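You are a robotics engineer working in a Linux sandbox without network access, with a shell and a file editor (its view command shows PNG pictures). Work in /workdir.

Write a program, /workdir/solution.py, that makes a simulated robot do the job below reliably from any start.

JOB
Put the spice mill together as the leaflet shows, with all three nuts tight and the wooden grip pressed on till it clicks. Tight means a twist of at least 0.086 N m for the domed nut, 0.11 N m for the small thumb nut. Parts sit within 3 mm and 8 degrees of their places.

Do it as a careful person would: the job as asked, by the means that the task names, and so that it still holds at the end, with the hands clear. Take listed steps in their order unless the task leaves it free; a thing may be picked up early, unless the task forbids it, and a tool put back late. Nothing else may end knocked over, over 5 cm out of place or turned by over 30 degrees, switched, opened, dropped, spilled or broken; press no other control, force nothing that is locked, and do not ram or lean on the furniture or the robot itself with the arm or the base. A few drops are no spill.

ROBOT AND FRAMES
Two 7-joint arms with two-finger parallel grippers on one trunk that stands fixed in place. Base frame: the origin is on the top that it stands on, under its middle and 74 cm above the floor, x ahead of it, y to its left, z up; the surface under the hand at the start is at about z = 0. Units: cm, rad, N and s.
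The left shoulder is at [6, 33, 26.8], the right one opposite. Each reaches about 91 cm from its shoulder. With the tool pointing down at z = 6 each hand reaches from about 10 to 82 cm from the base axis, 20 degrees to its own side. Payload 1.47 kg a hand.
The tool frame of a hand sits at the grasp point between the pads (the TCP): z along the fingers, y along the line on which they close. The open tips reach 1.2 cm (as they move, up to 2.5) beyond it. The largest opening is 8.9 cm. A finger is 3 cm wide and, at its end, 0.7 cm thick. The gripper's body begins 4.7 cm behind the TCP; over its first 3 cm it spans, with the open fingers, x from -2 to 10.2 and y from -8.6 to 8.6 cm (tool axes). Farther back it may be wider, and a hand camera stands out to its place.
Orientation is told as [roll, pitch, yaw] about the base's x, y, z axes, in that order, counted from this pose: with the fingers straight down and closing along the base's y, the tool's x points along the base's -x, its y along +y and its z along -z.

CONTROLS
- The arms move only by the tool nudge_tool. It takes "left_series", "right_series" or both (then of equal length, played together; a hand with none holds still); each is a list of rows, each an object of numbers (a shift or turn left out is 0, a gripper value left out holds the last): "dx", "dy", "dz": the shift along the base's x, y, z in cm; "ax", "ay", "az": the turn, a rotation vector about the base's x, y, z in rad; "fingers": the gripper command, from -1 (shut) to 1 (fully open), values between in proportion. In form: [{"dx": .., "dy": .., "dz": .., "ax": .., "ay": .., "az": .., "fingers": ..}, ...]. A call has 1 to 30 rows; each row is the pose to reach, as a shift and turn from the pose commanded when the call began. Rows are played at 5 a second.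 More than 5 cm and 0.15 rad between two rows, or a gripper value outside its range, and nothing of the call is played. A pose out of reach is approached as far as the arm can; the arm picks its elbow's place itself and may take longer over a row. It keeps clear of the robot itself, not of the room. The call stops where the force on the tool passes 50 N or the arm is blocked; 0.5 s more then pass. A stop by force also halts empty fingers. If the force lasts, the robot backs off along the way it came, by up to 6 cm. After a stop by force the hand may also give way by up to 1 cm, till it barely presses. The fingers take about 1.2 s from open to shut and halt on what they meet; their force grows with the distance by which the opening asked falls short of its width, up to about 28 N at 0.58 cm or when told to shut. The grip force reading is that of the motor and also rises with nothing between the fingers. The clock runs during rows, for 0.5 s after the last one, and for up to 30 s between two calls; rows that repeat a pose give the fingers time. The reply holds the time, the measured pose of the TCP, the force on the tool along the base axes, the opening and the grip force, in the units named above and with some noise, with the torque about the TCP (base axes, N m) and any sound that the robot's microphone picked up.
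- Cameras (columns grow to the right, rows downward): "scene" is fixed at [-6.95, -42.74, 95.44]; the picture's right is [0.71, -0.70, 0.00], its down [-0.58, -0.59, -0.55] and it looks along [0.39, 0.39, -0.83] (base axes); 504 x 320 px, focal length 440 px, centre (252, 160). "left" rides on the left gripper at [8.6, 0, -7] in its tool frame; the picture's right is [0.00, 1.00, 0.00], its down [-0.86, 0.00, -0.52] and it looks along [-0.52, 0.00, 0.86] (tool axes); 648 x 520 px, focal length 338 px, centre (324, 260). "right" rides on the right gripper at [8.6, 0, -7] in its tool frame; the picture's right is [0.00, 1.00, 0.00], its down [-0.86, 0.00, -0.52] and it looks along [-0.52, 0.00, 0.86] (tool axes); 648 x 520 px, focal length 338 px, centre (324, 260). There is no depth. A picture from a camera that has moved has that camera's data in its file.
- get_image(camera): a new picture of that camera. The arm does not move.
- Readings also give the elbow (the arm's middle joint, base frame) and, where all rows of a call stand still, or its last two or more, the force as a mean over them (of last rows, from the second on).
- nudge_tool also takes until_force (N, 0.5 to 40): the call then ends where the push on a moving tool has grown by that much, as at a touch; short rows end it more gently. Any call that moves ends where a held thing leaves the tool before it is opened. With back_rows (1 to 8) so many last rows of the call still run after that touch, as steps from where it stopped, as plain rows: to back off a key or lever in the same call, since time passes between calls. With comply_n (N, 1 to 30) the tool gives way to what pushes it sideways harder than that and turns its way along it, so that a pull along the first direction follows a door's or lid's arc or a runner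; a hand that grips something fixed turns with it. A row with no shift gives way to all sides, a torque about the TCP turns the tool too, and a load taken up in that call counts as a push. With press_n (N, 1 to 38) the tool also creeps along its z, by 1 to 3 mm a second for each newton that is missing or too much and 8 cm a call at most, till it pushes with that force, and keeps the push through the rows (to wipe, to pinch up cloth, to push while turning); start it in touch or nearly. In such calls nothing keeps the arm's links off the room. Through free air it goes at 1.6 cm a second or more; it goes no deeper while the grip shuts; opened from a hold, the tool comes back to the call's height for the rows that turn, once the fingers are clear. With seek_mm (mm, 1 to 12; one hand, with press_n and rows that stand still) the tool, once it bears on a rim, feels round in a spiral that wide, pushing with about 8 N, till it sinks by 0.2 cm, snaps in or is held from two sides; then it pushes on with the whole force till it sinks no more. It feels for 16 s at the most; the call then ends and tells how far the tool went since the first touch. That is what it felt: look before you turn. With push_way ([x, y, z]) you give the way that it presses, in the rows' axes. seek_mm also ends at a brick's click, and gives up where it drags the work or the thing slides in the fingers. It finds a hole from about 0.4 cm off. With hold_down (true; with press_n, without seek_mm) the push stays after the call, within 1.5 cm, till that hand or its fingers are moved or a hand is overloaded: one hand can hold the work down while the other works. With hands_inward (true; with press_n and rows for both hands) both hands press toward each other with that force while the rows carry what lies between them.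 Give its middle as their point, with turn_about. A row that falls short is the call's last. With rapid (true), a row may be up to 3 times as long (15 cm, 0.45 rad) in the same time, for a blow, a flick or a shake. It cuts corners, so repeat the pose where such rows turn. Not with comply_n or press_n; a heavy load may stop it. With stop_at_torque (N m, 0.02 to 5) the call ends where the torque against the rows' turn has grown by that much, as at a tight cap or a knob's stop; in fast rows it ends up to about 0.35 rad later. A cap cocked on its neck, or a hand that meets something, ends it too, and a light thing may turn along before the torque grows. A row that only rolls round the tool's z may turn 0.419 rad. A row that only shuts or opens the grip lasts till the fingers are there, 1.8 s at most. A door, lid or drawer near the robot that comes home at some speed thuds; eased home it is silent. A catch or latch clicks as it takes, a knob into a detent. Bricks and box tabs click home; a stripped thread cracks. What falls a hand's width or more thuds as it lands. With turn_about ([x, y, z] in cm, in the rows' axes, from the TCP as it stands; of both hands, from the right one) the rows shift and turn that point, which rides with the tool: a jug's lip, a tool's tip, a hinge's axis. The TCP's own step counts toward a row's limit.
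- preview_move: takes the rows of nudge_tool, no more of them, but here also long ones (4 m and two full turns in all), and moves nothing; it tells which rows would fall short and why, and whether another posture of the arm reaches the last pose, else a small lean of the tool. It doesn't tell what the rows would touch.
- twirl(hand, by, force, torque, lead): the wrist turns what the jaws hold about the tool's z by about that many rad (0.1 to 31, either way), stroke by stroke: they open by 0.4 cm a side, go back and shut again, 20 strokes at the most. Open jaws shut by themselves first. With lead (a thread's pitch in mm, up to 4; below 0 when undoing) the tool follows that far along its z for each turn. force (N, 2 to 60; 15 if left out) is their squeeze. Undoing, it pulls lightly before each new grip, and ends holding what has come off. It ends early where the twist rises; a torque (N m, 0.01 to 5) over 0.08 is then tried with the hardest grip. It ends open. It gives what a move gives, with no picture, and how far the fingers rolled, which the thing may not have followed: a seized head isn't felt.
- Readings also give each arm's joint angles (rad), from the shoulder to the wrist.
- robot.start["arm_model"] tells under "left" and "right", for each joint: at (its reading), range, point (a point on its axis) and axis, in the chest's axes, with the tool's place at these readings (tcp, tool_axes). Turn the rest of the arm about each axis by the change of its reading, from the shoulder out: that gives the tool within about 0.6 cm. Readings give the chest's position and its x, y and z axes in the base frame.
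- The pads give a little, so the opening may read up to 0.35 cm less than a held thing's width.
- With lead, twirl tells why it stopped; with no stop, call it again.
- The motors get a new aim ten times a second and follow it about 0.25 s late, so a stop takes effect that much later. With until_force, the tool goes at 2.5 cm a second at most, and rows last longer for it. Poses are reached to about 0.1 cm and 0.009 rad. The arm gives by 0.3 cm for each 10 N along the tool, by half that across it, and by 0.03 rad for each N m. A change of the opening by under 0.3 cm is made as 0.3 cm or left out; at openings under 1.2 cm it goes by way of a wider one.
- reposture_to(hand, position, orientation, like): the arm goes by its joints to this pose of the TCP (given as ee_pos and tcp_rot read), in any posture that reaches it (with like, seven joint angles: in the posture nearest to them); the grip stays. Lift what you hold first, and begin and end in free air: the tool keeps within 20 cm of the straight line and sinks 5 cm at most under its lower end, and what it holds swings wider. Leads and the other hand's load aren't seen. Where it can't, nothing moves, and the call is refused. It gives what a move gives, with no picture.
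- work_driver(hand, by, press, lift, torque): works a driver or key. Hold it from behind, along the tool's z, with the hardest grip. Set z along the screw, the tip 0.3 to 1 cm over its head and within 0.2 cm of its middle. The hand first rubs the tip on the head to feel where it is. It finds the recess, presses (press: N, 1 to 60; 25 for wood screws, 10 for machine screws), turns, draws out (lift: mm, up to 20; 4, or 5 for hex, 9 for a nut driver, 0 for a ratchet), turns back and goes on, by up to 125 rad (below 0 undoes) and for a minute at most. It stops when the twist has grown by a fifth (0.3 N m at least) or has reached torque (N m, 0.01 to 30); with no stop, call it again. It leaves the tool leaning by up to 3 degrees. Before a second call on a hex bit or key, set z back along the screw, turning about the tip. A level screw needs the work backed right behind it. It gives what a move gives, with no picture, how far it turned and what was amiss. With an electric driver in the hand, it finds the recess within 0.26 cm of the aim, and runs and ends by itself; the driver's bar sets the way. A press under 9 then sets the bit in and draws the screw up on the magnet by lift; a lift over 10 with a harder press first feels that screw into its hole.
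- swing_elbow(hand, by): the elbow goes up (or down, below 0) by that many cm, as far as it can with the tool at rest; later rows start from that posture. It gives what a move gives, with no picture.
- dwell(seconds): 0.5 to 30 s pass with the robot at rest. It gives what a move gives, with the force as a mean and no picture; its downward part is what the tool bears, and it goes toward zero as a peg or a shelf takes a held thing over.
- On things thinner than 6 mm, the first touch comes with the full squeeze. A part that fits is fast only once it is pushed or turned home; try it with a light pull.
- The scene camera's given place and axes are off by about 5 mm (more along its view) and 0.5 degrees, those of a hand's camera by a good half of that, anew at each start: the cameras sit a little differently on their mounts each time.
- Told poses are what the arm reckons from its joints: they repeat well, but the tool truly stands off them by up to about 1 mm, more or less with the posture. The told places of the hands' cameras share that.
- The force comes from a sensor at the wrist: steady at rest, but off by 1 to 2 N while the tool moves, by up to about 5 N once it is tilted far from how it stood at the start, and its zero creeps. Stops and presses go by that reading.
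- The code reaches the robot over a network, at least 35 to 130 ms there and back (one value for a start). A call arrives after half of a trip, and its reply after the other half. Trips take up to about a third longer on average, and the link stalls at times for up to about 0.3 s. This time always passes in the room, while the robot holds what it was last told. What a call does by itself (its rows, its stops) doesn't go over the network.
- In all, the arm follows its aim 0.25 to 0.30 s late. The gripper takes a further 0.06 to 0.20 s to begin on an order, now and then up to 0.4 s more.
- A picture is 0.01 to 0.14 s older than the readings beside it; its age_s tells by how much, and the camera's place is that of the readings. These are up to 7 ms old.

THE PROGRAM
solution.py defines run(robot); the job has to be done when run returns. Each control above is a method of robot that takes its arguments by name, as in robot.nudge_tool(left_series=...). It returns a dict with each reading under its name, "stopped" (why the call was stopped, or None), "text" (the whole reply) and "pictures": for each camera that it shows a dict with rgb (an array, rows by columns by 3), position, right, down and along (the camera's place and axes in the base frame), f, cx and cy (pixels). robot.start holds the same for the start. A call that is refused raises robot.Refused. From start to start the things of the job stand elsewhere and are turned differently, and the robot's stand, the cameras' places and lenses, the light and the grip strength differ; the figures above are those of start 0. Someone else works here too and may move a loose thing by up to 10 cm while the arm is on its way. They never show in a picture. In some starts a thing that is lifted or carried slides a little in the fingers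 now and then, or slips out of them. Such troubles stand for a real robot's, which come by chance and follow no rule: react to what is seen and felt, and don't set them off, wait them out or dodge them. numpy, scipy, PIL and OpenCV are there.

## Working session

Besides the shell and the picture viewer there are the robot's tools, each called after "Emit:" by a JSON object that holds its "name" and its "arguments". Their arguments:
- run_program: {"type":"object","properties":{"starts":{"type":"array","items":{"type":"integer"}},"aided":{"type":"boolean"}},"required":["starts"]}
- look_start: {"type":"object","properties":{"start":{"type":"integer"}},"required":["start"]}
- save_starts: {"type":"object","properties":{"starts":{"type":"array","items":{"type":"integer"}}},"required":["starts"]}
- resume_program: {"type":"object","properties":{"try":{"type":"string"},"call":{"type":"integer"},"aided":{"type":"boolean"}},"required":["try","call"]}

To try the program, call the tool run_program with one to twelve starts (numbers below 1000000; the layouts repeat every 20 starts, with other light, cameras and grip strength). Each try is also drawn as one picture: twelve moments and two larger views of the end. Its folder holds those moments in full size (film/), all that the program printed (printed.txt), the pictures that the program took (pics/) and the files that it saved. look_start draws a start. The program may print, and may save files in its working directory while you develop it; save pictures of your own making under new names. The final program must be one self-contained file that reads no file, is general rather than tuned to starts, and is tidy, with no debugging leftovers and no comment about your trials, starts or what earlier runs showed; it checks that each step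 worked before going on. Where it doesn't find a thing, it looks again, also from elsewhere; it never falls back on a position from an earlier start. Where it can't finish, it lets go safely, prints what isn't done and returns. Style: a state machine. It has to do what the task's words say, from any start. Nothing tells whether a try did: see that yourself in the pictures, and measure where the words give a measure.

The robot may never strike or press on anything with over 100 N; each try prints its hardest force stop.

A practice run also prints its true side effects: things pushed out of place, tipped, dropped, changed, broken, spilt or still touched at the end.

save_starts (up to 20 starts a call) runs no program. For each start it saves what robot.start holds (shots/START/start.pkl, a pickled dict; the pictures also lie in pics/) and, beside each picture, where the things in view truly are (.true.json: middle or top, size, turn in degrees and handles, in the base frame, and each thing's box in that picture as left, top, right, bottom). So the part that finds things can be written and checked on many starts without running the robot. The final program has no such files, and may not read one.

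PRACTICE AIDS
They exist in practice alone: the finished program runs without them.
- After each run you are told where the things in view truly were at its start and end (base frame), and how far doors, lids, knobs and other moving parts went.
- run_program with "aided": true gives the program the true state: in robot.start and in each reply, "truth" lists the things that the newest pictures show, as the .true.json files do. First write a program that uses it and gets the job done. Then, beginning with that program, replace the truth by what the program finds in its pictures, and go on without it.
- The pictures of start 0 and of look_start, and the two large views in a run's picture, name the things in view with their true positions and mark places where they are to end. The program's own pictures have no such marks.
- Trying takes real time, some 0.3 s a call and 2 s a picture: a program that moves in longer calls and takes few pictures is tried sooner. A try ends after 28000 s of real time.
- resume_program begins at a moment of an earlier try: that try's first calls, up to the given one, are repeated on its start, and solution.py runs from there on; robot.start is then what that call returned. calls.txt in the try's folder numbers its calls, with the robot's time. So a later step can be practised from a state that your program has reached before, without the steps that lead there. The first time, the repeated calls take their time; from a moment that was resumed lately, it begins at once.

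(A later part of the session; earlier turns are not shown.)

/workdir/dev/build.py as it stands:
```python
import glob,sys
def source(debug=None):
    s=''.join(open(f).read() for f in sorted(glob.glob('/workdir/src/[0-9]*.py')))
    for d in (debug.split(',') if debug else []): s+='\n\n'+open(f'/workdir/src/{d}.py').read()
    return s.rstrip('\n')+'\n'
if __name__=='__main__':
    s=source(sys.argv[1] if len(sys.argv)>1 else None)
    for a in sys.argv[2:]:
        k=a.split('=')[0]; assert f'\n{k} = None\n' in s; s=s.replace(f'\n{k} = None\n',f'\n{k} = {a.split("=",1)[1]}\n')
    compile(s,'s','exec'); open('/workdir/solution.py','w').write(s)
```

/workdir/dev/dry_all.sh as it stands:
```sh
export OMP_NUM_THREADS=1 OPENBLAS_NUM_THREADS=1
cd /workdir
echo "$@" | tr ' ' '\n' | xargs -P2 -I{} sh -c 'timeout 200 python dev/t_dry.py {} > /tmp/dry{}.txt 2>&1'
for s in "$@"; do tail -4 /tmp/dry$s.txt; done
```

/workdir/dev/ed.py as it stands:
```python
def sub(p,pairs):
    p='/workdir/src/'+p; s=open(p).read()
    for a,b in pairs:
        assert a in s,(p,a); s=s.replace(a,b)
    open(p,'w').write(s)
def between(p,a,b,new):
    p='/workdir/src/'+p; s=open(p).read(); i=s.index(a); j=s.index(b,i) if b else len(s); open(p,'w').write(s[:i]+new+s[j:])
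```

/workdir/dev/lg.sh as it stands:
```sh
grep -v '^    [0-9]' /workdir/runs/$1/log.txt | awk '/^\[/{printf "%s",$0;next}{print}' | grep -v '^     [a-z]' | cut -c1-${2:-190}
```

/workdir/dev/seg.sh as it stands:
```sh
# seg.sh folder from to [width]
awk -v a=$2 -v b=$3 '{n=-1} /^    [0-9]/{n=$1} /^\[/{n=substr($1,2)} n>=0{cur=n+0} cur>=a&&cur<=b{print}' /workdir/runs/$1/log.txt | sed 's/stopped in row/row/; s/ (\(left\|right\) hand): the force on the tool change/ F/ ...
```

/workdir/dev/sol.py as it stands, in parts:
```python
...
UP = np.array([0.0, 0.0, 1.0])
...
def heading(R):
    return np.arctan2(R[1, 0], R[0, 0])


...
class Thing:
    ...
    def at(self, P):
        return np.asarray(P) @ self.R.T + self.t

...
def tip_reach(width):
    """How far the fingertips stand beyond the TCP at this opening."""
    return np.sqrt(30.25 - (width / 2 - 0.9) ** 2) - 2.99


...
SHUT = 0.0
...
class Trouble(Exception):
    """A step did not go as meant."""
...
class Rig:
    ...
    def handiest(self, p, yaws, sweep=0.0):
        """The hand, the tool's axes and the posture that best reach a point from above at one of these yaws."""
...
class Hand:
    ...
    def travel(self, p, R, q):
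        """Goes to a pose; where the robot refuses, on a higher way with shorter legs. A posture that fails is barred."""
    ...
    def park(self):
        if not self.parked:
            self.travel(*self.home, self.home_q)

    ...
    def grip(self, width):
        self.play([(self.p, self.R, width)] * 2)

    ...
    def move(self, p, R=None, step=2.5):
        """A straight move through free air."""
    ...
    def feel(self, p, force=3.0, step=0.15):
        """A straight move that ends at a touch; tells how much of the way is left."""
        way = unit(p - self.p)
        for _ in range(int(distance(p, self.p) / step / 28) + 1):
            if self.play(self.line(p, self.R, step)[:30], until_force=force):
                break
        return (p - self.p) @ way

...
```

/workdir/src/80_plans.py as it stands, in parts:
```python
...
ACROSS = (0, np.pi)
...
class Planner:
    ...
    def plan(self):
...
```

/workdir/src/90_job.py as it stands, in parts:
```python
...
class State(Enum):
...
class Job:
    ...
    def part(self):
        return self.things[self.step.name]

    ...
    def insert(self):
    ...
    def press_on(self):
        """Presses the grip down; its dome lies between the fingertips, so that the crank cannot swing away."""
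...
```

```bash
cd /workdir; bash dev/lg.sh 029_start54 170 | sed -n '1,400p' | grep -n -i -E "thumb|collar|TROUBLE" | head -90; echo; cat runs/030_start54/printed.txt; bash dev/lg.sh 030_start54 170 | head -70
```

```text
19:[122 229s] INSERT spindle  => TROUBLE the spindle does not go in cpu 0.0 spindle at [35.95  2.65 14.78] tilt 0 yaw -87 | err [-0.05 -0.05  0.98] tilt 1 yaw 155
25:[170 307s] INSERT spindle  => TROUBLE the spindle does not go in cpu 0.0 spindle at [35.89  2.64 14.97] tilt 0 yaw -86 | err [-0.11 -0.16  3.47] tilt 0 yaw 176
30:[210 375s] LINE_UP spindle  => TROUBLE the spindle slipped out cpu 0.5 spindle at [35.99  2.61 14.97] tilt 0 yaw -86 | err [ 0.09 -0.09  3.47] tilt 0 yaw 209
68:[359 663s] FIND left thumb nut  => CHOOSE cpu 4.9 left thumb nut at [ 14.51 -23.6    1.  ] tilt 180 yaw 5 | err [ 0.01  0.   -0.  ] tilt 180 yaw 225
69:[368 681s] CHOOSE left thumb nut  => GRASP cpu 10.8 right seat False cost 5.8 x 0.0 lean 2.55 aside -0.4 depth -0.05 open 2.9 drop 0.00
70:[368 681s] GRASP left thumb nut  => SET_DOWN cpu 0.1 left thumb nut at [ 14.52 -23.62   4.47] tilt 179 yaw 5 | err [ 0.02 -0.02  3.47] tilt 180 yaw 225
71:[375 705s] SET_DOWN left thumb nut  => FIND cpu 0.1 left thumb nut at [ 23.   -24.     1.88] tilt 90 yaw -0 | err [ 8.5  -0.4   0.88] tilt 180 yaw 225
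72:[383 728s] FIND left thumb nut  => CHOOSE cpu 2.9 left thumb nut at [ 23.19 -24.03   1.82] tilt 92 yaw -91 | err [ 0.09 -0.03 -0.08] tilt 90 yaw 269
73:[392 740s] CHOOSE left thumb nut  => GRASP cpu 1.4 right seat False cost 3.0 x 0.0 lean -0.59 aside -0.7 depth 0.4 open 3.9 drop 0.03
74:[392 740s] GRASP left thumb nut  => SET_DOWN cpu 0.1 left thumb nut at [ 23.18 -24.06   5.32] tilt 91 yaw -80 | err [ 0.08 -0.06  3.42] tilt 90 yaw 269
75:[401 762s] SET_DOWN left thumb nut  => FIND cpu 0.2 left thumb nut at [21. -7.  1.] tilt 0 yaw -90 | err [-2.1 17.  -0.9] tilt 90 yaw 269
76:[408 782s] FIND left thumb nut  => CHOOSE cpu 1.0 left thumb nut at [21.13 -7.01  1.  ] tilt 0 yaw -147 | err [ 0.13 -0.01  0.  ] tilt 0 yaw 105
77:[415 790s] CHOOSE left thumb nut  => GRASP cpu 0.4 right seat True cost 1.0 x 0.0 lean 0.00 aside 0 depth 0.6 open 3.9 drop 0.00
78:[415 790s] GRASP left thumb nut  => CARRY cpu 0.1 left thumb nut at [21.08 -7.02  4.53] tilt 0 yaw -148 | err [ 0.08 -0.02  3.53] tilt 0 yaw 105
79:[422 805s] CARRY left thumb nut  => LINE_UP cpu 1.5 left thumb nut at [35.59  9.41 21.25] tilt 0 yaw 77 | err [0.09 0.01 0.05] tilt 0 yaw -30
80:[429 819s] LINE_UP left thumb nut  => INSERT cpu 0.5 left thumb nut at [35.54  9.48 11.13] tilt 1 yaw 77 | err [ 0.14 -0.02  0.03] tilt 0 yaw -32
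81:[434 828s] INSERT left thumb nut  => START_THREAD cpu 0.0 left thumb nut at [35.53  9.56 10.03] tilt 1 yaw 77 | err [ 0.13  0.06 -1.07] tilt 0 yaw -32
82:[435 831s] START_THREAD left thumb nut  => SCREW cpu 0.1 left thumb nut at [35.5   9.53 10.  ] tilt 0 yaw -40 | err [ 0.1   0.03 -1.1 ] tilt 0 yaw -32
83:[442 842s] SCREW left thumb nut  => CHECK cpu 0.2 left thumb nut at [35.56  9.5   9.49] tilt 0 yaw 77 | err [ 0.16 -0.   -1.61] tilt 0 yaw -32
84:[484 942s] CHECK left thumb nut  => NEXT_PART cpu 1.0 left thumb nut at [35.53  9.49  9.49] tilt 0 yaw 77 | err [ 0.03 -0.01 -0.01] tilt 0 yaw -51
85:[489 949s] NEXT_PART left thumb nut  => FIND cpu 0.0
86:[489 949s] FIND right thumb nut  => CHOOSE cpu 1.9 right thumb nut at [ 17.91 -38.5    1.  ] tilt 0 yaw 122 | err [ 0.11 -0.1  -0.  ] tilt 0 yaw 163
87:[497 961s] CHOOSE right thumb nut  => GRASP cpu 5.0 right seat False cost 1.6 x 0.0 lean -0.59 aside 0 depth 0.6 open 3.9 drop 0.00
88:[497 961s] GRASP right thumb nut  => SET_DOWN cpu 0.1 right thumb nut at [ 17.89 -38.49   4.55] tilt 0 yaw 122 | err [ 0.09 -0.09  3.55] tilt 0 yaw 163
89:[504 979s] SET_DOWN right thumb nut  => FIND cpu 0.1 right thumb nut at [21. -7.  1.] tilt 0 yaw -120 | err [-14.5 -16.5  -8.5] tilt 0 yaw -51
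90:[511 1000s] FIND right thumb nut  => CHOOSE cpu 0.7 right thumb nut at [21.04 -7.03  1.  ] tilt 0 yaw 171 | err [ 0.04 -0.03 -0.  ] tilt 0 yaw -79
91:[518 1008s] CHOOSE right thumb nut  => GRASP cpu 0.2 left seat True cost 0.3 x 0.0 lean 0.00 aside 0 depth 0.6 open 3.9 drop 0.00
92:[518 1008s] GRASP right thumb nut  => CARRY cpu 0.2 right thumb nut at [21.01 -7.09  4.6 ] tilt 0 yaw 171 | err [ 0.01 -0.09  3.6 ] tilt 0 yaw -79
93:[530 1033s] CARRY right thumb nut  => LINE_UP cpu 1.9 right thumb nut at [36.5  -4.09 21.18] tilt 0 yaw 107 | err [ 0.1   0.01 -0.02] tilt 0 yaw 218
94:[537 1045s] LINE_UP right thumb nut  => INSERT cpu 0.5 right thumb nut at [36.57 -4.08 11.17] tilt 0 yaw 108 | err [-0.03  0.02  0.07] tilt 0 yaw 218
95:[542 1054s] INSERT right thumb nut  => START_THREAD cpu 0.0 right thumb nut at [36.52 -4.09  9.98] tilt 0 yaw 108 | err [-0.08  0.01 -1.12] tilt 0 yaw 218
96:[543 1057s] START_THREAD right thumb nut  => SCREW cpu 0.1 right thumb nut at [36.42 -4.04  9.95] tilt 0 yaw -9 | err [-0.18  0.06 -1.15] tilt 0 yaw 218
97:[549 1067s] SCREW right thumb nut  => CHECK cpu 0.2 right thumb nut at [36.55 -4.07  9.51] tilt 0 yaw 107 | err [-0.05  0.03 -1.59] tilt 0 yaw 218
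98:[598 1178s] CHECK right thumb nut  => NEXT_PART cpu 1.0 right thumb nut at [36.59 -4.    9.51] tilt 0 yaw 107 | err [ 0.19 -0.    0.01] tilt 0 yaw 204
99:[605 1187s] NEXT_PART right thumb nut  => FIND cpu 0.0
109:[640 1252s] FIND collar  => CHOOSE cpu 2.0 collar at [ 33.91 -10.98   1.06] tilt 32 yaw 89 | err [ 0.11  0.02 -0.04] tilt 32 yaw 16
110:[653 1274s] CHOOSE collar  => GRASP cpu 0.4 right seat True cost 0.8 x 0.0 lean -0.59 aside 0 depth 0.15 open 4.3 drop 0.00
111:[653 1274s] GRASP collar  => TROUBLE the collar slipped out cpu 0.1 collar at [ 34.02 -10.97   4.28] tilt 32 yaw 89 | err [0.22 0.03 3.18] tilt 32 yaw 16
112:[660 1288s] RECOVER collar  => FIND cpu 0.0 collar at [ 34.02 -10.97   4.28] tilt 32 yaw 89 | err [0.22 0.03 3.18] tilt 32 yaw 16
113:[662 1292s] FIND collar  => CHOOSE cpu 0.8 collar at [ 33.93 -11.86   1.29] tilt 0 yaw 130 | err [ 0.03  0.04 -0.01] tilt 0 yaw 12
114:[667 1297s] CHOOSE collar  => GRASP cpu 0.3 left seat True cost 0.4 x 0.0 lean 0.00 aside 0 depth 0.4 open 4.3 drop 0.00
115:[667 1297s] GRASP collar  => CARRY cpu 0.2 collar at [ 33.9  -11.85   4.79] tilt 0 yaw 131 | err [0.   0.05 3.49] tilt 0 yaw 12
116:[677 1320s] CARRY collar  => LINE_UP cpu 2.5 collar at [36.04  2.75 22.21] tilt 0 yaw 169 | err [ 0.14 -0.05 -0.09] tilt 0 yaw 50
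117:[683 1329s] LINE_UP collar  => INSERT cpu 0.5 collar at [36.13  2.67 19.29] tilt 0 yaw 169 | err [ 0.13  0.07 -0.41] tilt 1 yaw 49
118:[688 1335s] INSERT collar  => RELEASE cpu 0.0 collar at [36.05  2.59 15.36] tilt 0 yaw 169 | err [ 0.05 -0.01 -4.34] tilt 1 yaw 49
119:[692 1347s] RELEASE collar  => CHECK cpu 0.0 collar at [36.05  2.59 15.36] tilt 0 yaw 169 | err [ 0.05 -0.01 -4.34] tilt 1 yaw 49
120:[696 1353s] CHECK collar  => NEXT_PART cpu 0.4 collar at [36.06  2.58 15.5 ] tilt 0 yaw 169 | err [ 0.16 -0.02  0.  ] tilt 0 yaw 49
121:[700 1357s] NEXT_PART collar  => FIND cpu 0.0
138:[786 1504s] INSERT washer  => TROUBLE the washer does not go in cpu 0.1 washer at [36.01  2.71 19.05] tilt 0 yaw -101 | err [ 0.01 -0.09  0.15] tilt 0 yaw 25
144:[824 1576s] INSERT washer  => TROUBLE the washer does not go in cpu 0.1 washer at [36.06  2.76 18.99] tilt 0 yaw -102 | err [ 0.16 -0.14 -0.01] tilt 0 yaw 26
150:[862 1650s] INSERT washer  => TROUBLE the washer does not go in cpu 0.1 washer at [36.02  2.7  18.87] tilt 0 yaw -101 | err [ 0.02 -0.2  -0.03] tilt 1 yaw 26
156:[900 1724s] INSERT washer  => TROUBLE the washer does not go in cpu 0.1 washer at [36.08  2.76 18.9 ] tilt 0 yaw -101 | err [ 0.08 -0.04 -0.  ] tilt 0 yaw 26
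162:[938 1798s] INSERT washer  => TROUBLE the washer does not go in cpu 0.1 washer at [36.07  2.77 18.99] tilt 0 yaw -101 | err [ 0.07 -0.13  0.09] tilt 1 yaw 26
168:[976 1872s] INSERT washer  => TROUBLE the washer does not go in cpu 0.1 washer at [36.12  2.79 18.95] tilt 0 yaw -101 | err [ 0.12 -0.01 -0.05] tilt 0 yaw 27
174:[1014 1944s] INSERT washer  => TROUBLE the washer does not go in cpu 0.1 washer at [36.02  2.78 18.96] tilt 0 yaw -101 | err [ 0.02 -0.02 -0.04] tilt 0 yaw 26
180:[1052 2018s] INSERT washer  => TROUBLE the washer does not go in cpu 0.1 washer at [36.08  2.75 18.87] tilt 0 yaw -101 | err [ 0.18 -0.05 -0.03] tilt 0 yaw 26
186:[1093 2095s] INSERT washer  => TROUBLE the washer does not go in cpu 0.1 washer at [36.04  2.85 18.9 ] tilt 0 yaw -101 | err [ 0.04  0.05 -0.1 ] tilt 0 yaw 27
192:[1131 2168s] INSERT washer  => TROUBLE the washer does not go in cpu 0.1 washer at [36.05  2.78 18.93] tilt 0 yaw -101 | err [ 0.05 -0.02  0.03] tilt 1 yaw 27
198:[1169 2242s] INSERT washer  => TROUBLE the washer does not go in cpu 0.1 washer at [35.93  2.76 18.88] tilt 0 yaw -101 | err [-0.07 -0.04 -0.02] tilt 0 yaw 26
204:[1207 2317s] INSERT washer  => TROUBLE the washer does not go in cpu 0.1 washer at [36.02  2.75 18.97] tilt 0 yaw -101 | err [ 0.12 -0.15  0.07] tilt 0 yaw 26

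CHECK: the right arm did not get there: stopped (right hand): the held thing left the tool; the commanded pose is now the measured one
The spice mill is put together.
[743 1436s] NEXT_PART   => FIND cpu 0.0
[743 1436s] FIND washer  => CHOOSE cpu 0.6 washer at [ 22.55 -15.     1.94] tilt 0 yaw 30 | err [ 0.05 -0.   -0.06] tilt 0 yaw 0
[751 1446s] CHOOSE washer  => GRASP cpu 2.7 right seat True cost 1.7 x 0.0 lean -0.20 aside 0 depth 0.25 open 3.0 drop 0.53
[751 1446s] GRASP washer  => CARRY cpu 0.1 washer at [ 22.52 -14.99   5.47] tilt 0 yaw 30 | err [0.02 0.01 3.47] tilt 0 yaw 0
[760 1465s] CARRY washer  => LINE_UP cpu 2.9 washer at [36.11  2.71 22.02] tilt 0 yaw 19 | err [0.11 0.01 0.12] tilt 0 yaw -11
[766 1474s] LINE_UP washer  => INSERT cpu 0.8 washer at [36.03  2.71 18.92] tilt 0 yaw 19 | err [0.03 0.01 0.12] tilt 0 yaw -11
[771 1481s] INSERT washer  => RELEASE cpu 0.0 washer at [36.06  2.74 17.73] tilt 0 yaw 19 | err [ 0.06  0.04 -1.07] tilt 0 yaw -11
[772 1483s] RELEASE washer  => CHECK cpu 0.0 washer at [36.06  2.74 17.73] tilt 0 yaw 19 | err [ 0.06  0.04 -1.07] tilt 0 yaw -11
[776 1490s] CHECK washer  => NEXT_PART cpu 0.7 washer at [36.01  2.7  17.15] tilt 0 yaw 19 | err [ 0.01 -0.   -0.05] tilt 6 yaw -11
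[779 1492s] NEXT_PART washer  => FIND cpu 0.0
[779 1492s] FIND domed nut  => CHOOSE cpu 1.1 domed nut at [ 31.74 -20.83   1.89] tilt 0 yaw -151 | err [ 0.04 -0.03 -0.01] tilt 0 yaw -48
[787 1505s] CHOOSE domed nut  => GRASP cpu 0.5 left seat True cost 0.8 x 0.0 lean 0.00 aside 0 depth 0.4 open 4.3 drop 0.00
[787 1505s] GRASP domed nut  => CARRY cpu 0.2 domed nut at [ 31.72 -20.88   5.39] tilt 0 yaw -151 | err [ 0.02 -0.08  3.49] tilt 0 yaw -48
[797 1529s] CARRY domed nut  => LINE_UP cpu 3.0 domed nut at [35.98  2.69 22.92] tilt 0 yaw -28 | err [ 0.08 -0.11  0.02] tilt 0 yaw 69
[803 1540s] LINE_UP domed nut  => INSERT cpu 0.9 domed nut at [36.13  2.59 19.9 ] tilt 0 yaw -28 | err [ 0.03 -0.01  0.  ] tilt 0 yaw 69
[808 1547s] INSERT domed nut  => START_THREAD cpu 0.0 domed nut at [36.1   2.66 19.  ] tilt 0 yaw -28 | err [ 0.    0.06 -0.9 ] tilt 0 yaw 69
[809 1549s] START_THREAD domed nut  => SCREW cpu 0.1 domed nut at [36.06  2.72 18.98] tilt 0 yaw -145 | err [-0.04  0.12 -0.92] tilt 0 yaw 69
[815 1560s] SCREW domed nut  => CHECK cpu 0.3 domed nut at [36.08  2.64 18.4 ] tilt 0 yaw -28 | err [-0.02  0.04 -1.5 ] tilt 0 yaw 69
[874 1690s] CHECK domed nut  => NEXT_PART cpu 1.3 domed nut at [36.06  2.63 18.4 ] tilt 0 yaw -28 | err [-0.04 -0.07  0.  ] tilt 1 yaw 20
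[880 1702s] NEXT_PART domed nut  => FIND cpu 0.0
[880 1702s] FIND grip  => CHOOSE cpu 1.7 grip at [ 39.17 -37.52   1.26] tilt 89 yaw 168 | err [ 0.07 -0.02 -0.04] tilt 88 yaw -14
[889 1718s] CHOOSE grip  => GRASP cpu 1.8 right seat False cost 0.9 x 0.0 lean -1.77 aside 0 depth 0.6 open 4.3 drop 0.00
[889 1718s] GRASP grip  => SET_DOWN cpu 0.1 grip at [ 39.14 -37.49   4.75] tilt 89 yaw 153 | err [0.04 0.01 3.45] tilt 88 yaw -14
[896 1736s] SET_DOWN grip  => FIND cpu 0.1 grip at [19.   -4.    1.28] tilt 90 yaw -90 | err [-2.01e+01  3.35e+01 -2.00e-02] tilt 88 yaw -14
[902 1752s] FIND grip  => CHOOSE cpu 1.8 grip at [19.01 -3.97  1.26] tilt 88 yaw -91 | err [ 0.01  0.03 -0.04] tilt 88 yaw 87
[911 1764s] CHOOSE grip  => GRASP cpu 0.1 left seat True cost 0.9 x 0.0 lean 0.98 aside 0 depth 0.4 open 4.3 drop 0.00
[911 1764s] GRASP grip  => CARRY cpu 0.2 grip at [19.06 -4.    4.78] tilt 88 yaw -91 | err [ 0.06 -0.    3.48] tilt 88 yaw 87
[924 1794s] CARRY grip  => LINE_UP cpu 1.1 grip at [36.89 -6.09 23.88] tilt 0 yaw -144 | err [ 0.09 -0.19  0.08] tilt 1 yaw -10
[931 1806s] LINE_UP grip  => INSERT cpu 0.5 grip at [36.93 -5.87 20.78] tilt 1 yaw -145 | err [ 0.03 -0.17  0.08] tilt 2 yaw -11
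[936 1812s] INSERT grip  => RELEASE cpu 0.0 grip at [36.92 -5.95 18.53] tilt 1 yaw -145 | err [ 0.02 -0.25 -2.17] tilt 2 yaw -11
[937 1816s] RELEASE grip  => CHECK cpu 0.0 grip at [36.92 -5.95 18.53] tilt 1 yaw -145 | err [ 0.02 -0.25 -2.17] tilt 2 yaw -11
[941 1822s] CHECK grip  => PRESS_ON cpu 0.5 grip at [36.92 -5.88 18.17] tilt 2 yaw -145 | err [ 0.02 -0.08 -0.23] tilt 1 yaw -11
[944 1826s] PRESS_ON grip  => CHECK cpu 0.1 grip at [36.92 -5.88 18.17] tilt 2 yaw -145 | err [ 0.02 -0.08 -0.23] tilt 1 yaw -11
[952 1845s] CHECK grip  => CHECK cpu 3.2 grip at [36.92 -5.88 18.17] tilt 2 yaw -145 | err [ 0.02 -0.18 -5.03] tilt 0 yaw -10
[958 1857s] CHECK grip  => TROUBLE the right arm did not get there: stopped (right hand): the held thing left the tool; the commanded pose is now the measured one cpu 0.1
[962 1861s] RECOVER grip  => CHECK cpu 0.0 grip at [36.92 -5.88 18.17] tilt 2 yaw -145 | err [ 0.52  1.52 -9.03] tilt 8 yaw -23
[962 1861s] CHECK grip  => NEXT_PART cpu 0.6 grip at [35.63 -5.88 18.22] tilt 1 yaw -153 | err [ 0.03 -0.08 -0.08] tilt 1 yaw -20
[966 1864s] NEXT_PART grip  => FINISH cpu 0.0
```

View /workdir/runs/030_start54/film.png

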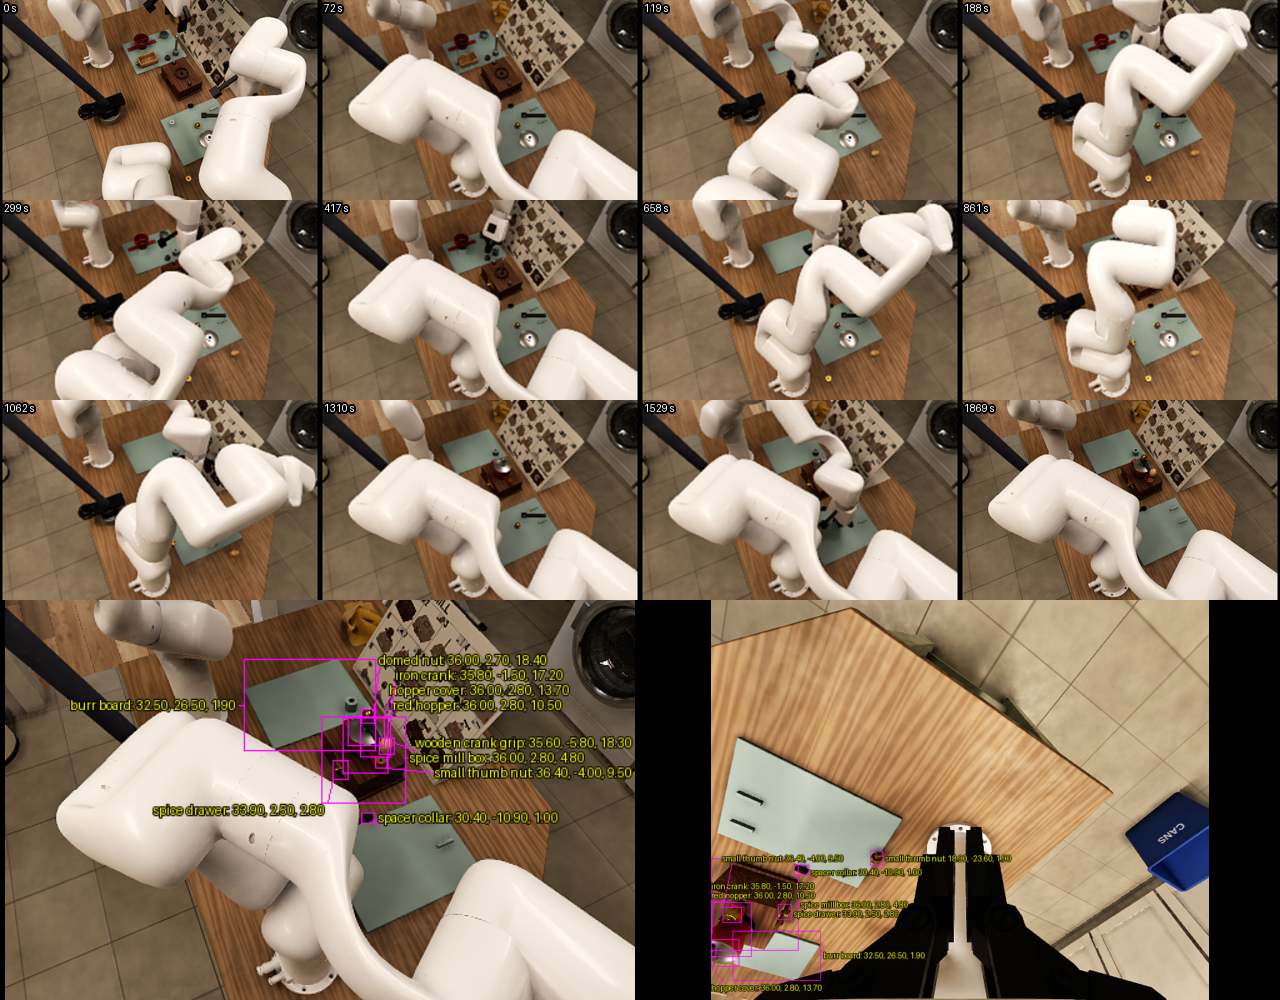

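```bash
cd /workdir; python - <<'EOF'
import pickle
def tape(f):
    h=open(f'runs/{f}/tape.pkl','rb')
    while True:
        try: yield pickle.load(h)
        except EOFError: return
for f,lo,hi in (('029_start54',738,770),('030_start54',743,770),('030_start54',940,970)):
    print(f)
    for n,c,a,r in tape(f):
        if lo<=n<=hi and c=='get_image':
            print(n,[(t['name'][-9:],t['centre'],t['tilt']) for t in r.get('truth',[]) if any(k in t['name'] for k in (('collar','thumb') if lo<900 else ('grip','iron','spindle','cover','cone')))])
EOF
bash dev/seg.sh 030_start54 936 970 200
```

```text
029_start54
741 [('er collar', [36.0, 2.7, 15.5], 1), ('thumb nut', [35.5, 9.5, 9.5], 0), ('thumb nut', [36.4, -4.0, 9.5], 0)]
742 [('er collar', [36.0, 2.7, 15.5], 1), ('thumb nut', [35.5, 9.5, 9.5], 0), ('thumb nut', [36.4, -4.0, 9.5], 0)]
747 [('er collar', [36.0, 2.7, 15.5], 1), ('thumb nut', [35.5, 9.5, 9.5], 0), ('thumb nut', [36.4, -4.0, 9.5], 0)]
751 [('er collar', [36.0, 2.7, 15.5], 1), ('thumb nut', [35.5, 9.5, 9.5], 0), ('thumb nut', [36.4, -4.0, 9.5], 0)]
756 [('er collar', [36.0, 2.7, 15.5], 1), ('thumb nut', [35.5, 9.5, 9.5], 0), ('thumb nut', [36.4, -4.0, 9.5], 0)]
765 [('er collar', [36.0, 2.7, 15.5], 1), ('thumb nut', [35.5, 9.5, 9.5], 0), ('thumb nut', [36.4, -4.0, 9.5], 0)]
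766 [('er collar', [36.0, 2.7, 15.5], 1), ('thumb nut', [35.5, 9.5, 9.5], 0), ('thumb nut', [36.4, -4.0, 9.5], 0)]
769 [('er collar', [36.0, 2.7, 15.5], 1), ('thumb nut', [35.5, 9.5, 9.5], 0), ('thumb nut', [36.4, -4.0, 9.5], 0)]
770 [('er collar', [36.0, 2.7, 15.5], 1), ('thumb nut', [35.5, 9.5, 9.5], 0), ('thumb nut', [36.4, -4.0, 9.5], 0)]
030_start54
747 [('er collar', [30.4, -10.9, 1.0], 29), ('thumb nut', [18.9, -23.6, 1.9], 90), ('thumb nut', [36.4, -4.0, 9.5], 0)]
751 [('er collar', [30.4, -10.9, 1.0], 29), ('thumb nut', [18.9, -23.6, 1.9], 90), ('thumb nut', [36.4, -4.0, 9.5], 0)]
756 [('er collar', [30.4, -10.9, 1.0], 29), ('thumb nut', [18.9, -23.6, 1.9], 90), ('thumb nut', [36.4, -4.0, 9.5], 0)]
765 [('er collar', [30.4, -10.9, 1.0], 29), ('thumb nut', [18.9, -23.6, 1.9], 90), ('thumb nut', [36.4, -4.0, 9.5], 0)]
766 [('er collar', [30.4, -10.9, 1.0], 29), ('thumb nut', [18.9, -23.6, 1.9], 90), ('thumb nut', [36.4, -4.0, 9.5], 0)]
769 [('er collar', [30.4, -10.9, 1.0], 29), ('thumb nut', [18.9, -23.6, 1.9], 90), ('thumb nut', [36.4, -4.0, 9.5], 0)]
770 [('er collar', [30.4, -10.9, 1.0], 29), ('thumb nut', [18.9, -23.6, 1.9], 90), ('thumb nut', [36.4, -4.0, 9.5], 0)]
030_start54
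942 [('l spindle', [36.0, 2.7, 11.5], 1), ('cone burr', [36.0, 2.8, 8.2], 0), ('per cover', [36.0, 2.8, 13.7], 0), ('ron crank', [36.5, -1.5, 17.2], 1), ('rank grip', [36.9, -5.8, 18.4], 1)]
943 [('l spindle', [36.0, 2.7, 11.5], 1), ('cone burr', [36.0, 2.8, 8.2], 0), ('per cover', [36.0, 2.8, 13.7], 0), ('ron crank', [36.5, -1.5, 17.2], 1), ('rank grip', [36.9, -5.8, 18.4], 1)]
955 [('l spindle', [36.0, 2.8, 16.3], 0), ('cone burr', [36.0, 2.8, 8.2], 0), ('per cover', [36.0, 2.8, 13.7], 0), ('ron crank', [36.5, -1.4, 22.0], 0), ('rank grip', [36.9, -5.7, 23.2], 0)]
956 [('l spindle', [36.0, 2.8, 16.3], 0), ('cone burr', [36.0, 2.8, 8.2], 0), ('per cover', [36.0, 2.8, 13.7], 0), ('ron crank', [36.5, -1.4, 22.0], 0), ('rank grip', [36.9, -5.7, 23.2], 0)]
961 [('l spindle', [36.6, 1.8, 21.3], 8), ('cone burr', [36.0, 2.8, 8.2], 0), ('per cover', [36.1, 2.7, 13.7], 0), ('ron crank', [36.7, -3.0, 26.5], 8), ('rank grip', [36.4, -7.4, 27.2], 8)]
964 [('l spindle', [36.0, 2.7, 11.5], 1), ('cone burr', [36.0, 2.8, 8.2], 0), ('per cover', [36.0, 2.8, 13.7], 0), ('ron crank', [35.8, -1.5, 17.2], 1), ('rank grip', [35.6, -5.8, 18.3], 1)]
966 [('l spindle', [36.0, 2.7, 11.5], 1), ('cone burr', [36.0, 2.8, 8.2], 0), ('per cover', [36.0, 2.8, 13.7], 0), ('ron crank', [35.8, -1.5, 17.2], 1), ('rank grip', [35.6, -5.8, 18.3], 1)]
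936 l 3  p 38.39,-4.69,21.94 r 0.01,0.97,0.62 w 2.57 F 1.0,-0.2,0.9 Tz -0.100
  => INSERT cpu 0.5 grip at [36.93 -5.87 20.78] tilt 1 yaw -145 | err [ 0.03 -0.17  0.08] tilt 2 yaw -11
[936 1812s] INSERT grip
937 l 19 uf=3 p 38.38,-4.77,19.69 r 0.01,0.97,0.62 w 2.57 F 0.6,-0.4,2.0 Tz -0.090 STOP row 18 Fd
  => RELEASE cpu 0.0 grip at [36.92 -5.95 18.53] tilt 1 yaw -145 | err [ 0.02 -0.25 -2.17] tilt 2 yaw -11
[937 1816s] RELEASE grip
938 l 2  p 38.38,-4.78,19.68 r 0.01,0.97,0.62 w 3.35 F 0.7,-0.3,0.8 Tz -0.080
939 l 7 uf=5 p 38.39,-4.69,22.18 r 0.01,0.97,0.62 w 3.35 F 0.8,-0.2,0.5 Tz -0.090
940 l 2  p 38.40,-4.69,22.18 r 0.01,0.97,0.62 w 5.36 F 0.7,-0.1,0.6 Tz -0.070
941 l 4  p 38.46,-4.69,25.16 r 0.01,0.97,0.62 w 5.36 F 0.9,-0.4,0.6 Tz -0.120
  => CHECK cpu 0.0 grip at [36.92 -5.95 18.53] tilt 1 yaw -145 | err [ 0.02 -0.25 -2.17] tilt 2 yaw -11
[941 1822s] CHECK grip
944 r reposture_to  p 19.96,-55.02,31.98 r -0.00,0.00,2.15 w 0.00 F 0.4,-0.7,0.2 Tz 0.020
  => PRESS_ON cpu 0.5 grip at [36.92 -5.88 18.17] tilt 2 yaw -145 | err [ 0.02 -0.08 -0.23] tilt 1 yaw -11
[944 1826s] PRESS_ON grip
945 l reposture_to  p 42.52,32.59,30.98 r 0.49,0.27,2.41 w 5.36 F 0.9,-0.5,0.7 Tz -0.100
946 l reposture_to  p 19.98,54.93,32.04 r 0.00,0.00,-2.15 w 5.36 F 0.5,0.0,0.8 Tz -0.010
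947 r reposture_to  p 39.38,-37.73,30.12 r 0.00,0.00,1.90 w 0.00 F -0.3,-0.5,0.3 Tz 0.020
948 r reposture_to  p 37.01,-5.90,26.27 r 0.00,-0.00,1.66 w 0.00 F -0.1,-0.4,0.3 Tz 0.020
949 r 2  p 37.01,-5.91,26.27 r 0.00,-0.00,1.66 w 1.40 F 0.0,-0.3,0.3 Tz 0.020
950 r 24 uf=3 p 36.99,-5.90,22.41 r 0.00,-0.00,1.66 w 1.43 F 0.2,-1.1,1.1 Tz 0.020 STOP row 22 F
951 r 10 uf=14 p 37.02,-5.94,21.47 r 0.00,0.00,1.66 w 2.39 F -0.1,-2.2,2.7 Tz 0.060 HEARD snap
952 r 5  p 36.96,-5.83,26.40 r -0.00,0.00,1.66 w 2.39 F -0.1,0.7,-3.0 Tz 0.020
  => CHECK cpu 0.1 grip at [36.92 -5.88 18.17] tilt 2 yaw -145 | err [ 0.02 -0.08 -0.23] tilt 1 yaw -11
[952 1845s] CHECK grip
953 l 2  p 20.02,54.91,32.01 r 0.00,0.00,-2.15 w 0.00 F 0.7,-0.2,0.7 Tz -0.010
954 l reposture_to  p 43.18,4.80,30.87 r -0.00,-0.63,-2.10 w 0.00 F 0.7,0.0,0.7 Tz -0.070
957 l reposture_to  p 41.20,37.23,32.55 r 0.22,-0.27,-2.19 w 0.00 F 0.8,-0.1,0.5 Tz -0.060
958 l reposture_to  p 20.01,55.07,32.00 r 0.00,-0.00,-2.15 w 0.00 F 1.1,-0.1,0.7 Tz -0.020
  => CHECK cpu 3.2 grip at [36.92 -5.88 18.17] tilt 2 yaw -145 | err [ 0.02 -0.18 -5.03] tilt 0 yaw -10
[958 1857s] CHECK grip
959 r reposture_to  p 36.33,-8.03,30.40 r 0.01,-0.13,1.40 w 2.36 F -0.8,1.0,-3.1 Tz 0.090
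960 r 2  p 36.37,-8.01,30.44 r 0.00,-0.13,1.40 w 2.36 F -0.5,0.9,-3.1 Tz 0.070
962 r reposture_to  p 37.59,-7.55,30.68 r -0.00,-0.17,1.78 w 0.53 F 0.1,-1.0,-0.9 Tz 0.030 STOP stopped (right hand): the held thing left the tool; the comm
  => TROUBLE the right arm did not get there: stopped (right hand): the held thing left the tool; the commanded pose is now the measured one cpu 0.1 grip at [36.92 -5.88 18.17] tilt 2 yaw -145 | err [
[962 1861s] RECOVER grip
  => CHECK cpu 0.0 grip at [36.92 -5.88 18.17] tilt 2 yaw -145 | err [ 0.52  1.52 -9.03] tilt 8 yaw -23
[962 1861s] CHECK grip
963 r reposture_to  p 37.09,-8.04,30.45 r 0.00,-0.13,1.75 w 0.53 F 0.0,-0.9,0.4 Tz 0.020
965 r reposture_to  p 41.08,-4.40,29.74 r -0.00,-0.33,-2.79 w 0.53 F 0.4,-0.4,0.1 Tz -0.010
  => NEXT_PART cpu 0.6 grip at [35.63 -5.88 18.22] tilt 1 yaw -153 | err [ 0.03 -0.08 -0.08] tilt 1 yaw -20
[966 1864s] NEXT_PART grip
  => FINISH cpu 0.0
967 r reposture_to  p 40.93,-38.45,33.75 r -0.02,-0.16,2.82 w 0.53 F -0.3,-0.9,0.2 Tz 0.000
968 r reposture_to  p 19.92,-55.01,32.02 r -0.00,0.00,2.15 w 0.53 F -0.5,-0.6,0.0 Tz 0.020
```

```bash
cd /workdir; for f in runs/0[12]*/log.txt; do if grep -q "PRESS_ON grip" $f; then echo $f; awk '/^\[.*PRESS_ON grip/{p=1} p{print} /=> /{p=0}' $f | grep -v reposture | sed 's/stopped in row/row/' | cut -c1-135; fi; done | head -90
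```

```text
runs/028_start20/log.txt
[1109 2016s] PRESS_ON grip
    1110 r 9 until_force=10 p 36.98,-2.64,18.98 r -0.10,1.11,1.94 w 2.60 F 0.9,-0.7,3.2 Tz -0.070 STOP row 8 (right hand): the force on
    1111 r 11 until_force=16 p 37.01,-2.62,18.89 r -0.09,1.11,1.95 w 2.60 F 0.9,-0.7,3.8 Tz -0.090 STOP row 10 (right hand): the force 
    1112 r 13 until_force=22 p 36.90,-2.61,18.78 r -0.11,1.11,1.94 w 2.60 F 0.5,-0.2,4.4 Tz -0.070 STOP row 12 (right hand): the force 
  => RELEASE cpu 0.0 grip at [37.92 -4.56 17.97] tilt 3 yaw -78 | err [ 0.02  0.14 -2.73] tilt 3 yaw 147
[1120 2034s] PRESS_ON grip
    1121 r 12  p 37.77,-4.75,26.28 r -0.00,0.01,1.96 w 5.41 F 0.3,-0.4,-0.1 Tz 0.010
    1122 r 2  p 37.75,-4.71,26.27 r 0.00,0.00,1.96 w 0.00 F 0.5,-0.5,0.0 Tz 0.010
    1123 r 23 until_force=3 p 37.72,-4.76,22.47 r 0.00,0.00,1.96 w 0.00 F 0.2,-0.6,0.8 Tz 0.000 STOP row 22 (right hand): the force on 
    1124 r 10 until_force=14 p 37.81,-4.68,22.47 r 0.00,0.01,1.96 w 0.00 F 0.5,-1.2,2.5 Tz 0.000 STOP row 10 (right hand): the force on
    1125 r 13 until_force=22 p 38.03,-4.74,22.31 r -0.01,0.00,1.96 w 0.00 F 0.1,-6.8,19.4 Tz -0.010 HEARD snap
    1126 r 5  p 37.69,-4.76,26.12 r 0.00,0.00,1.96 w 0.00 F 0.4,-0.3,-0.2 Tz 0.000
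  => TROUBLE the right arm fell short cpu 0.0 grip at [37.81 -4.69 18.02] tilt 3 yaw -78 | err [-0.09  0.01 -0.28] tilt 1 yaw 152
runs/028_start23/log.txt
[799 1519s] PRESS_ON grip
    800 r 9 until_force=10 p 36.45,1.78,19.11 r 0.06,0.97,-0.56 w 2.61 F 0.9,-2.0,1.3 Tz -0.110 STOP row 8 (right hand): the force on t
    801 r 11 until_force=16 p 36.57,1.79,18.64 r 0.07,0.97,-0.55 w 2.61 F 0.4,-5.5,12.8 Tz -0.020
    802 r 13 until_force=22 p 36.56,1.84,17.54 r 0.08,0.97,-0.54 w 2.61 F 0.9,-5.4,16.0 Tz -0.040
  => RELEASE cpu 0.0 grip at [34.77  3.14 16.72] tilt 3 yaw 160 | err [ 0.27  0.14 -3.98] tilt 1 yaw -65
[809 1537s] PRESS_ON grip
    810 r 11  p 34.48,3.10,26.36 r 0.00,0.00,-0.56 w 5.49 F 0.3,-0.7,-0.2 Tz -0.010
    811 r 2  p 34.48,3.10,26.34 r 0.00,0.00,-0.56 w 0.00 F 0.1,-1.1,0.2 Tz -0.010
    812 r 23 until_force=3 p 34.42,3.11,22.49 r 0.00,0.00,-0.56 w 0.00 F 0.2,-1.3,1.4 Tz -0.010 STOP row 22 (right hand): the force on 
    813 r 10 until_force=14 p 34.59,3.16,22.33 r 0.01,0.00,-0.57 w 0.00 F 0.0,-3.3,13.1 Tz -0.010
    814 r 13 until_force=22 p 34.95,3.08,22.33 r 0.02,-0.01,-0.57 w 0.00 F -0.3,-1.6,3.7 Tz 0.000 STOP row 13 (right hand): the force o
    815 r 5  p 34.92,3.08,27.20 r 0.02,-0.01,-0.57 w 0.00 F 0.5,-1.1,0.4 Tz -0.010
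  => CHECK cpu 0.0 grip at [34.52  3.09 18.13] tilt 2 yaw 159 | err [ 0.02  0.09 -0.17] tilt 2 yaw -66
runs/029_start40/log.txt
[1060 2079s] PRESS_ON grip
    1065 r 2  p 39.10,-4.80,26.22 r 0.00,0.00,-1.44 w 1.40 F 1.1,1.0,0.8 Tz 0.000
    1066 r 24 until_force=3 p 39.09,-4.86,22.46 r 0.00,0.00,-1.44 w 1.40 F 1.5,1.1,1.7 Tz -0.010 STOP row 22 (right hand): the force on
    1067 r 10 until_force=14 p 39.29,-4.75,22.27 r 0.01,0.01,-1.44 w 1.48 F 1.6,-1.3,13.0 Tz 0.000
    1068 r 13 until_force=22 p 39.72,-4.69,22.19 r 0.03,0.01,-1.44 w 1.04 F 1.2,-5.9,31.5 Tz 0.010 HEARD snap
    1069 r 5  p 39.08,-4.81,25.23 r 0.00,-0.00,-1.44 w 1.36 F 1.4,0.9,0.3 Tz -0.010
    1070 r 3  p 39.69,-4.72,27.19 r 0.02,0.01,-1.45 w 1.36 F 1.3,1.3,0.9 Tz 0.000
  => CHECK cpu 0.1 grip at [39.16 -4.75 18.11] tilt 2 yaw 22 | err [-0.34  0.05 -0.19] tilt 1 yaw 152
```

```bash
cd /workdir; export OMP_NUM_THREADS=1 OPENBLAS_NUM_THREADS=1; python - <<'EOF'
import sys
sys.path.insert(0,'dev')
from ed import *
between('90_job.py','    def press_on(self):','    @property\n    def clicked','''    def press_on(self):
        """Presses the grip down, at first with its dome between the fingertips, so that the crank cannot swing away."""
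        gap = 1.0 if self.visits[State.PRESS_ON] == 1 else SHUT
        p = self.part.at([0, 0, 3.4]) + tip_reach(gap) * UP
        hand, R, q = self.rig.handiest(p, np.add(heading(self.things["crank"].R), ACROSS))
        self.plan.hand = hand
        hand.other.park()
        hand.travel(p + 4 * UP, R, q)
        hand.grip(gap)
        if hand.feel(p - 0.7 * UP, 3, 0.2) < 0.05:
            raise Trouble("the fingers did not meet the grip")
        for force in (14, 22, 28, 34, 40):
            hand.feel(hand.p - (0.4 + 0.04 * force) * UP, force, 0.1)
            if hand.width > gap + 0.5:  # the dome has wedged the fingers apart
                hand.grip(4.5)
            if self.clicked or hand.width > 4 or hand.p[2] < p[2] - 1.3:
                break
        hand.move(hand.p + 5 * UP)
        return State.CHECK

''')
EOF
bash dev/dry_all.sh 3 16; rm -rf old/src031; cp -r src old/src031; python dev/build.py debug
```

```text
--- 3
The spice mill is put together.
drawe:l 1.6 l-0.2; spind:l 0.0 l0.0; cone:l 2.3 l0.6 d0.9; ring:l 0.9 l-0.6; hoppe:l 0.7 l0.0; left :r 1.0 l0.0; right:r>DOWN 1.1 l-0.6; right:l 0.2 l0.0; cover:r 0.2 l0.2; colla:r 0.8 l0.4; crank:r 0.3 l0.0; washe:l 1.2 l0.0 o0.7 d0.4; domed:r>DOWN 2.8 l-0.8 d0.4; domed:l 0.3 l0.0; grip:r 1.6 l1.0
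476 132 {'FIND': 4, 'CHOOSE': 26, 'CARRY': 14, 'CHECK': 2}
--- 16
The spice mill is put together.
drawe:l>DOWN 2.2 l-0.4 d0.0; drawe:l 1.4 l-0.2; spind:l 0.1 l0.0; cone:l 1.8 l-0.6 d0.6; ring:l 1.0 l-0.6; hoppe:l>DOWN 1.2 l-0.6; hoppe:l 1.0 l0.0; left :r>DOWN 0.8 l-0.6; left :r 0.3 l0.0; right:r>DOWN 1.9 l-0.6; right:r 1.8 l0.0; cover:r 0.4 l-0.2; colla:r 0.3 l0.0; crank:l>DOWN 4.6 l-0.4; crank:l 1.7 l0.0; washe:r 1.6 l-0.2 o0.7 d0.5; domed:r>DOWN 1.5 l-0.2; domed:l 0.8 l0.0; grip:r 1.0 l-1.0
532 143 {'FIND': 5, 'CHOOSE': 63, 'CARRY': 13, 'CHECK': 3}
```

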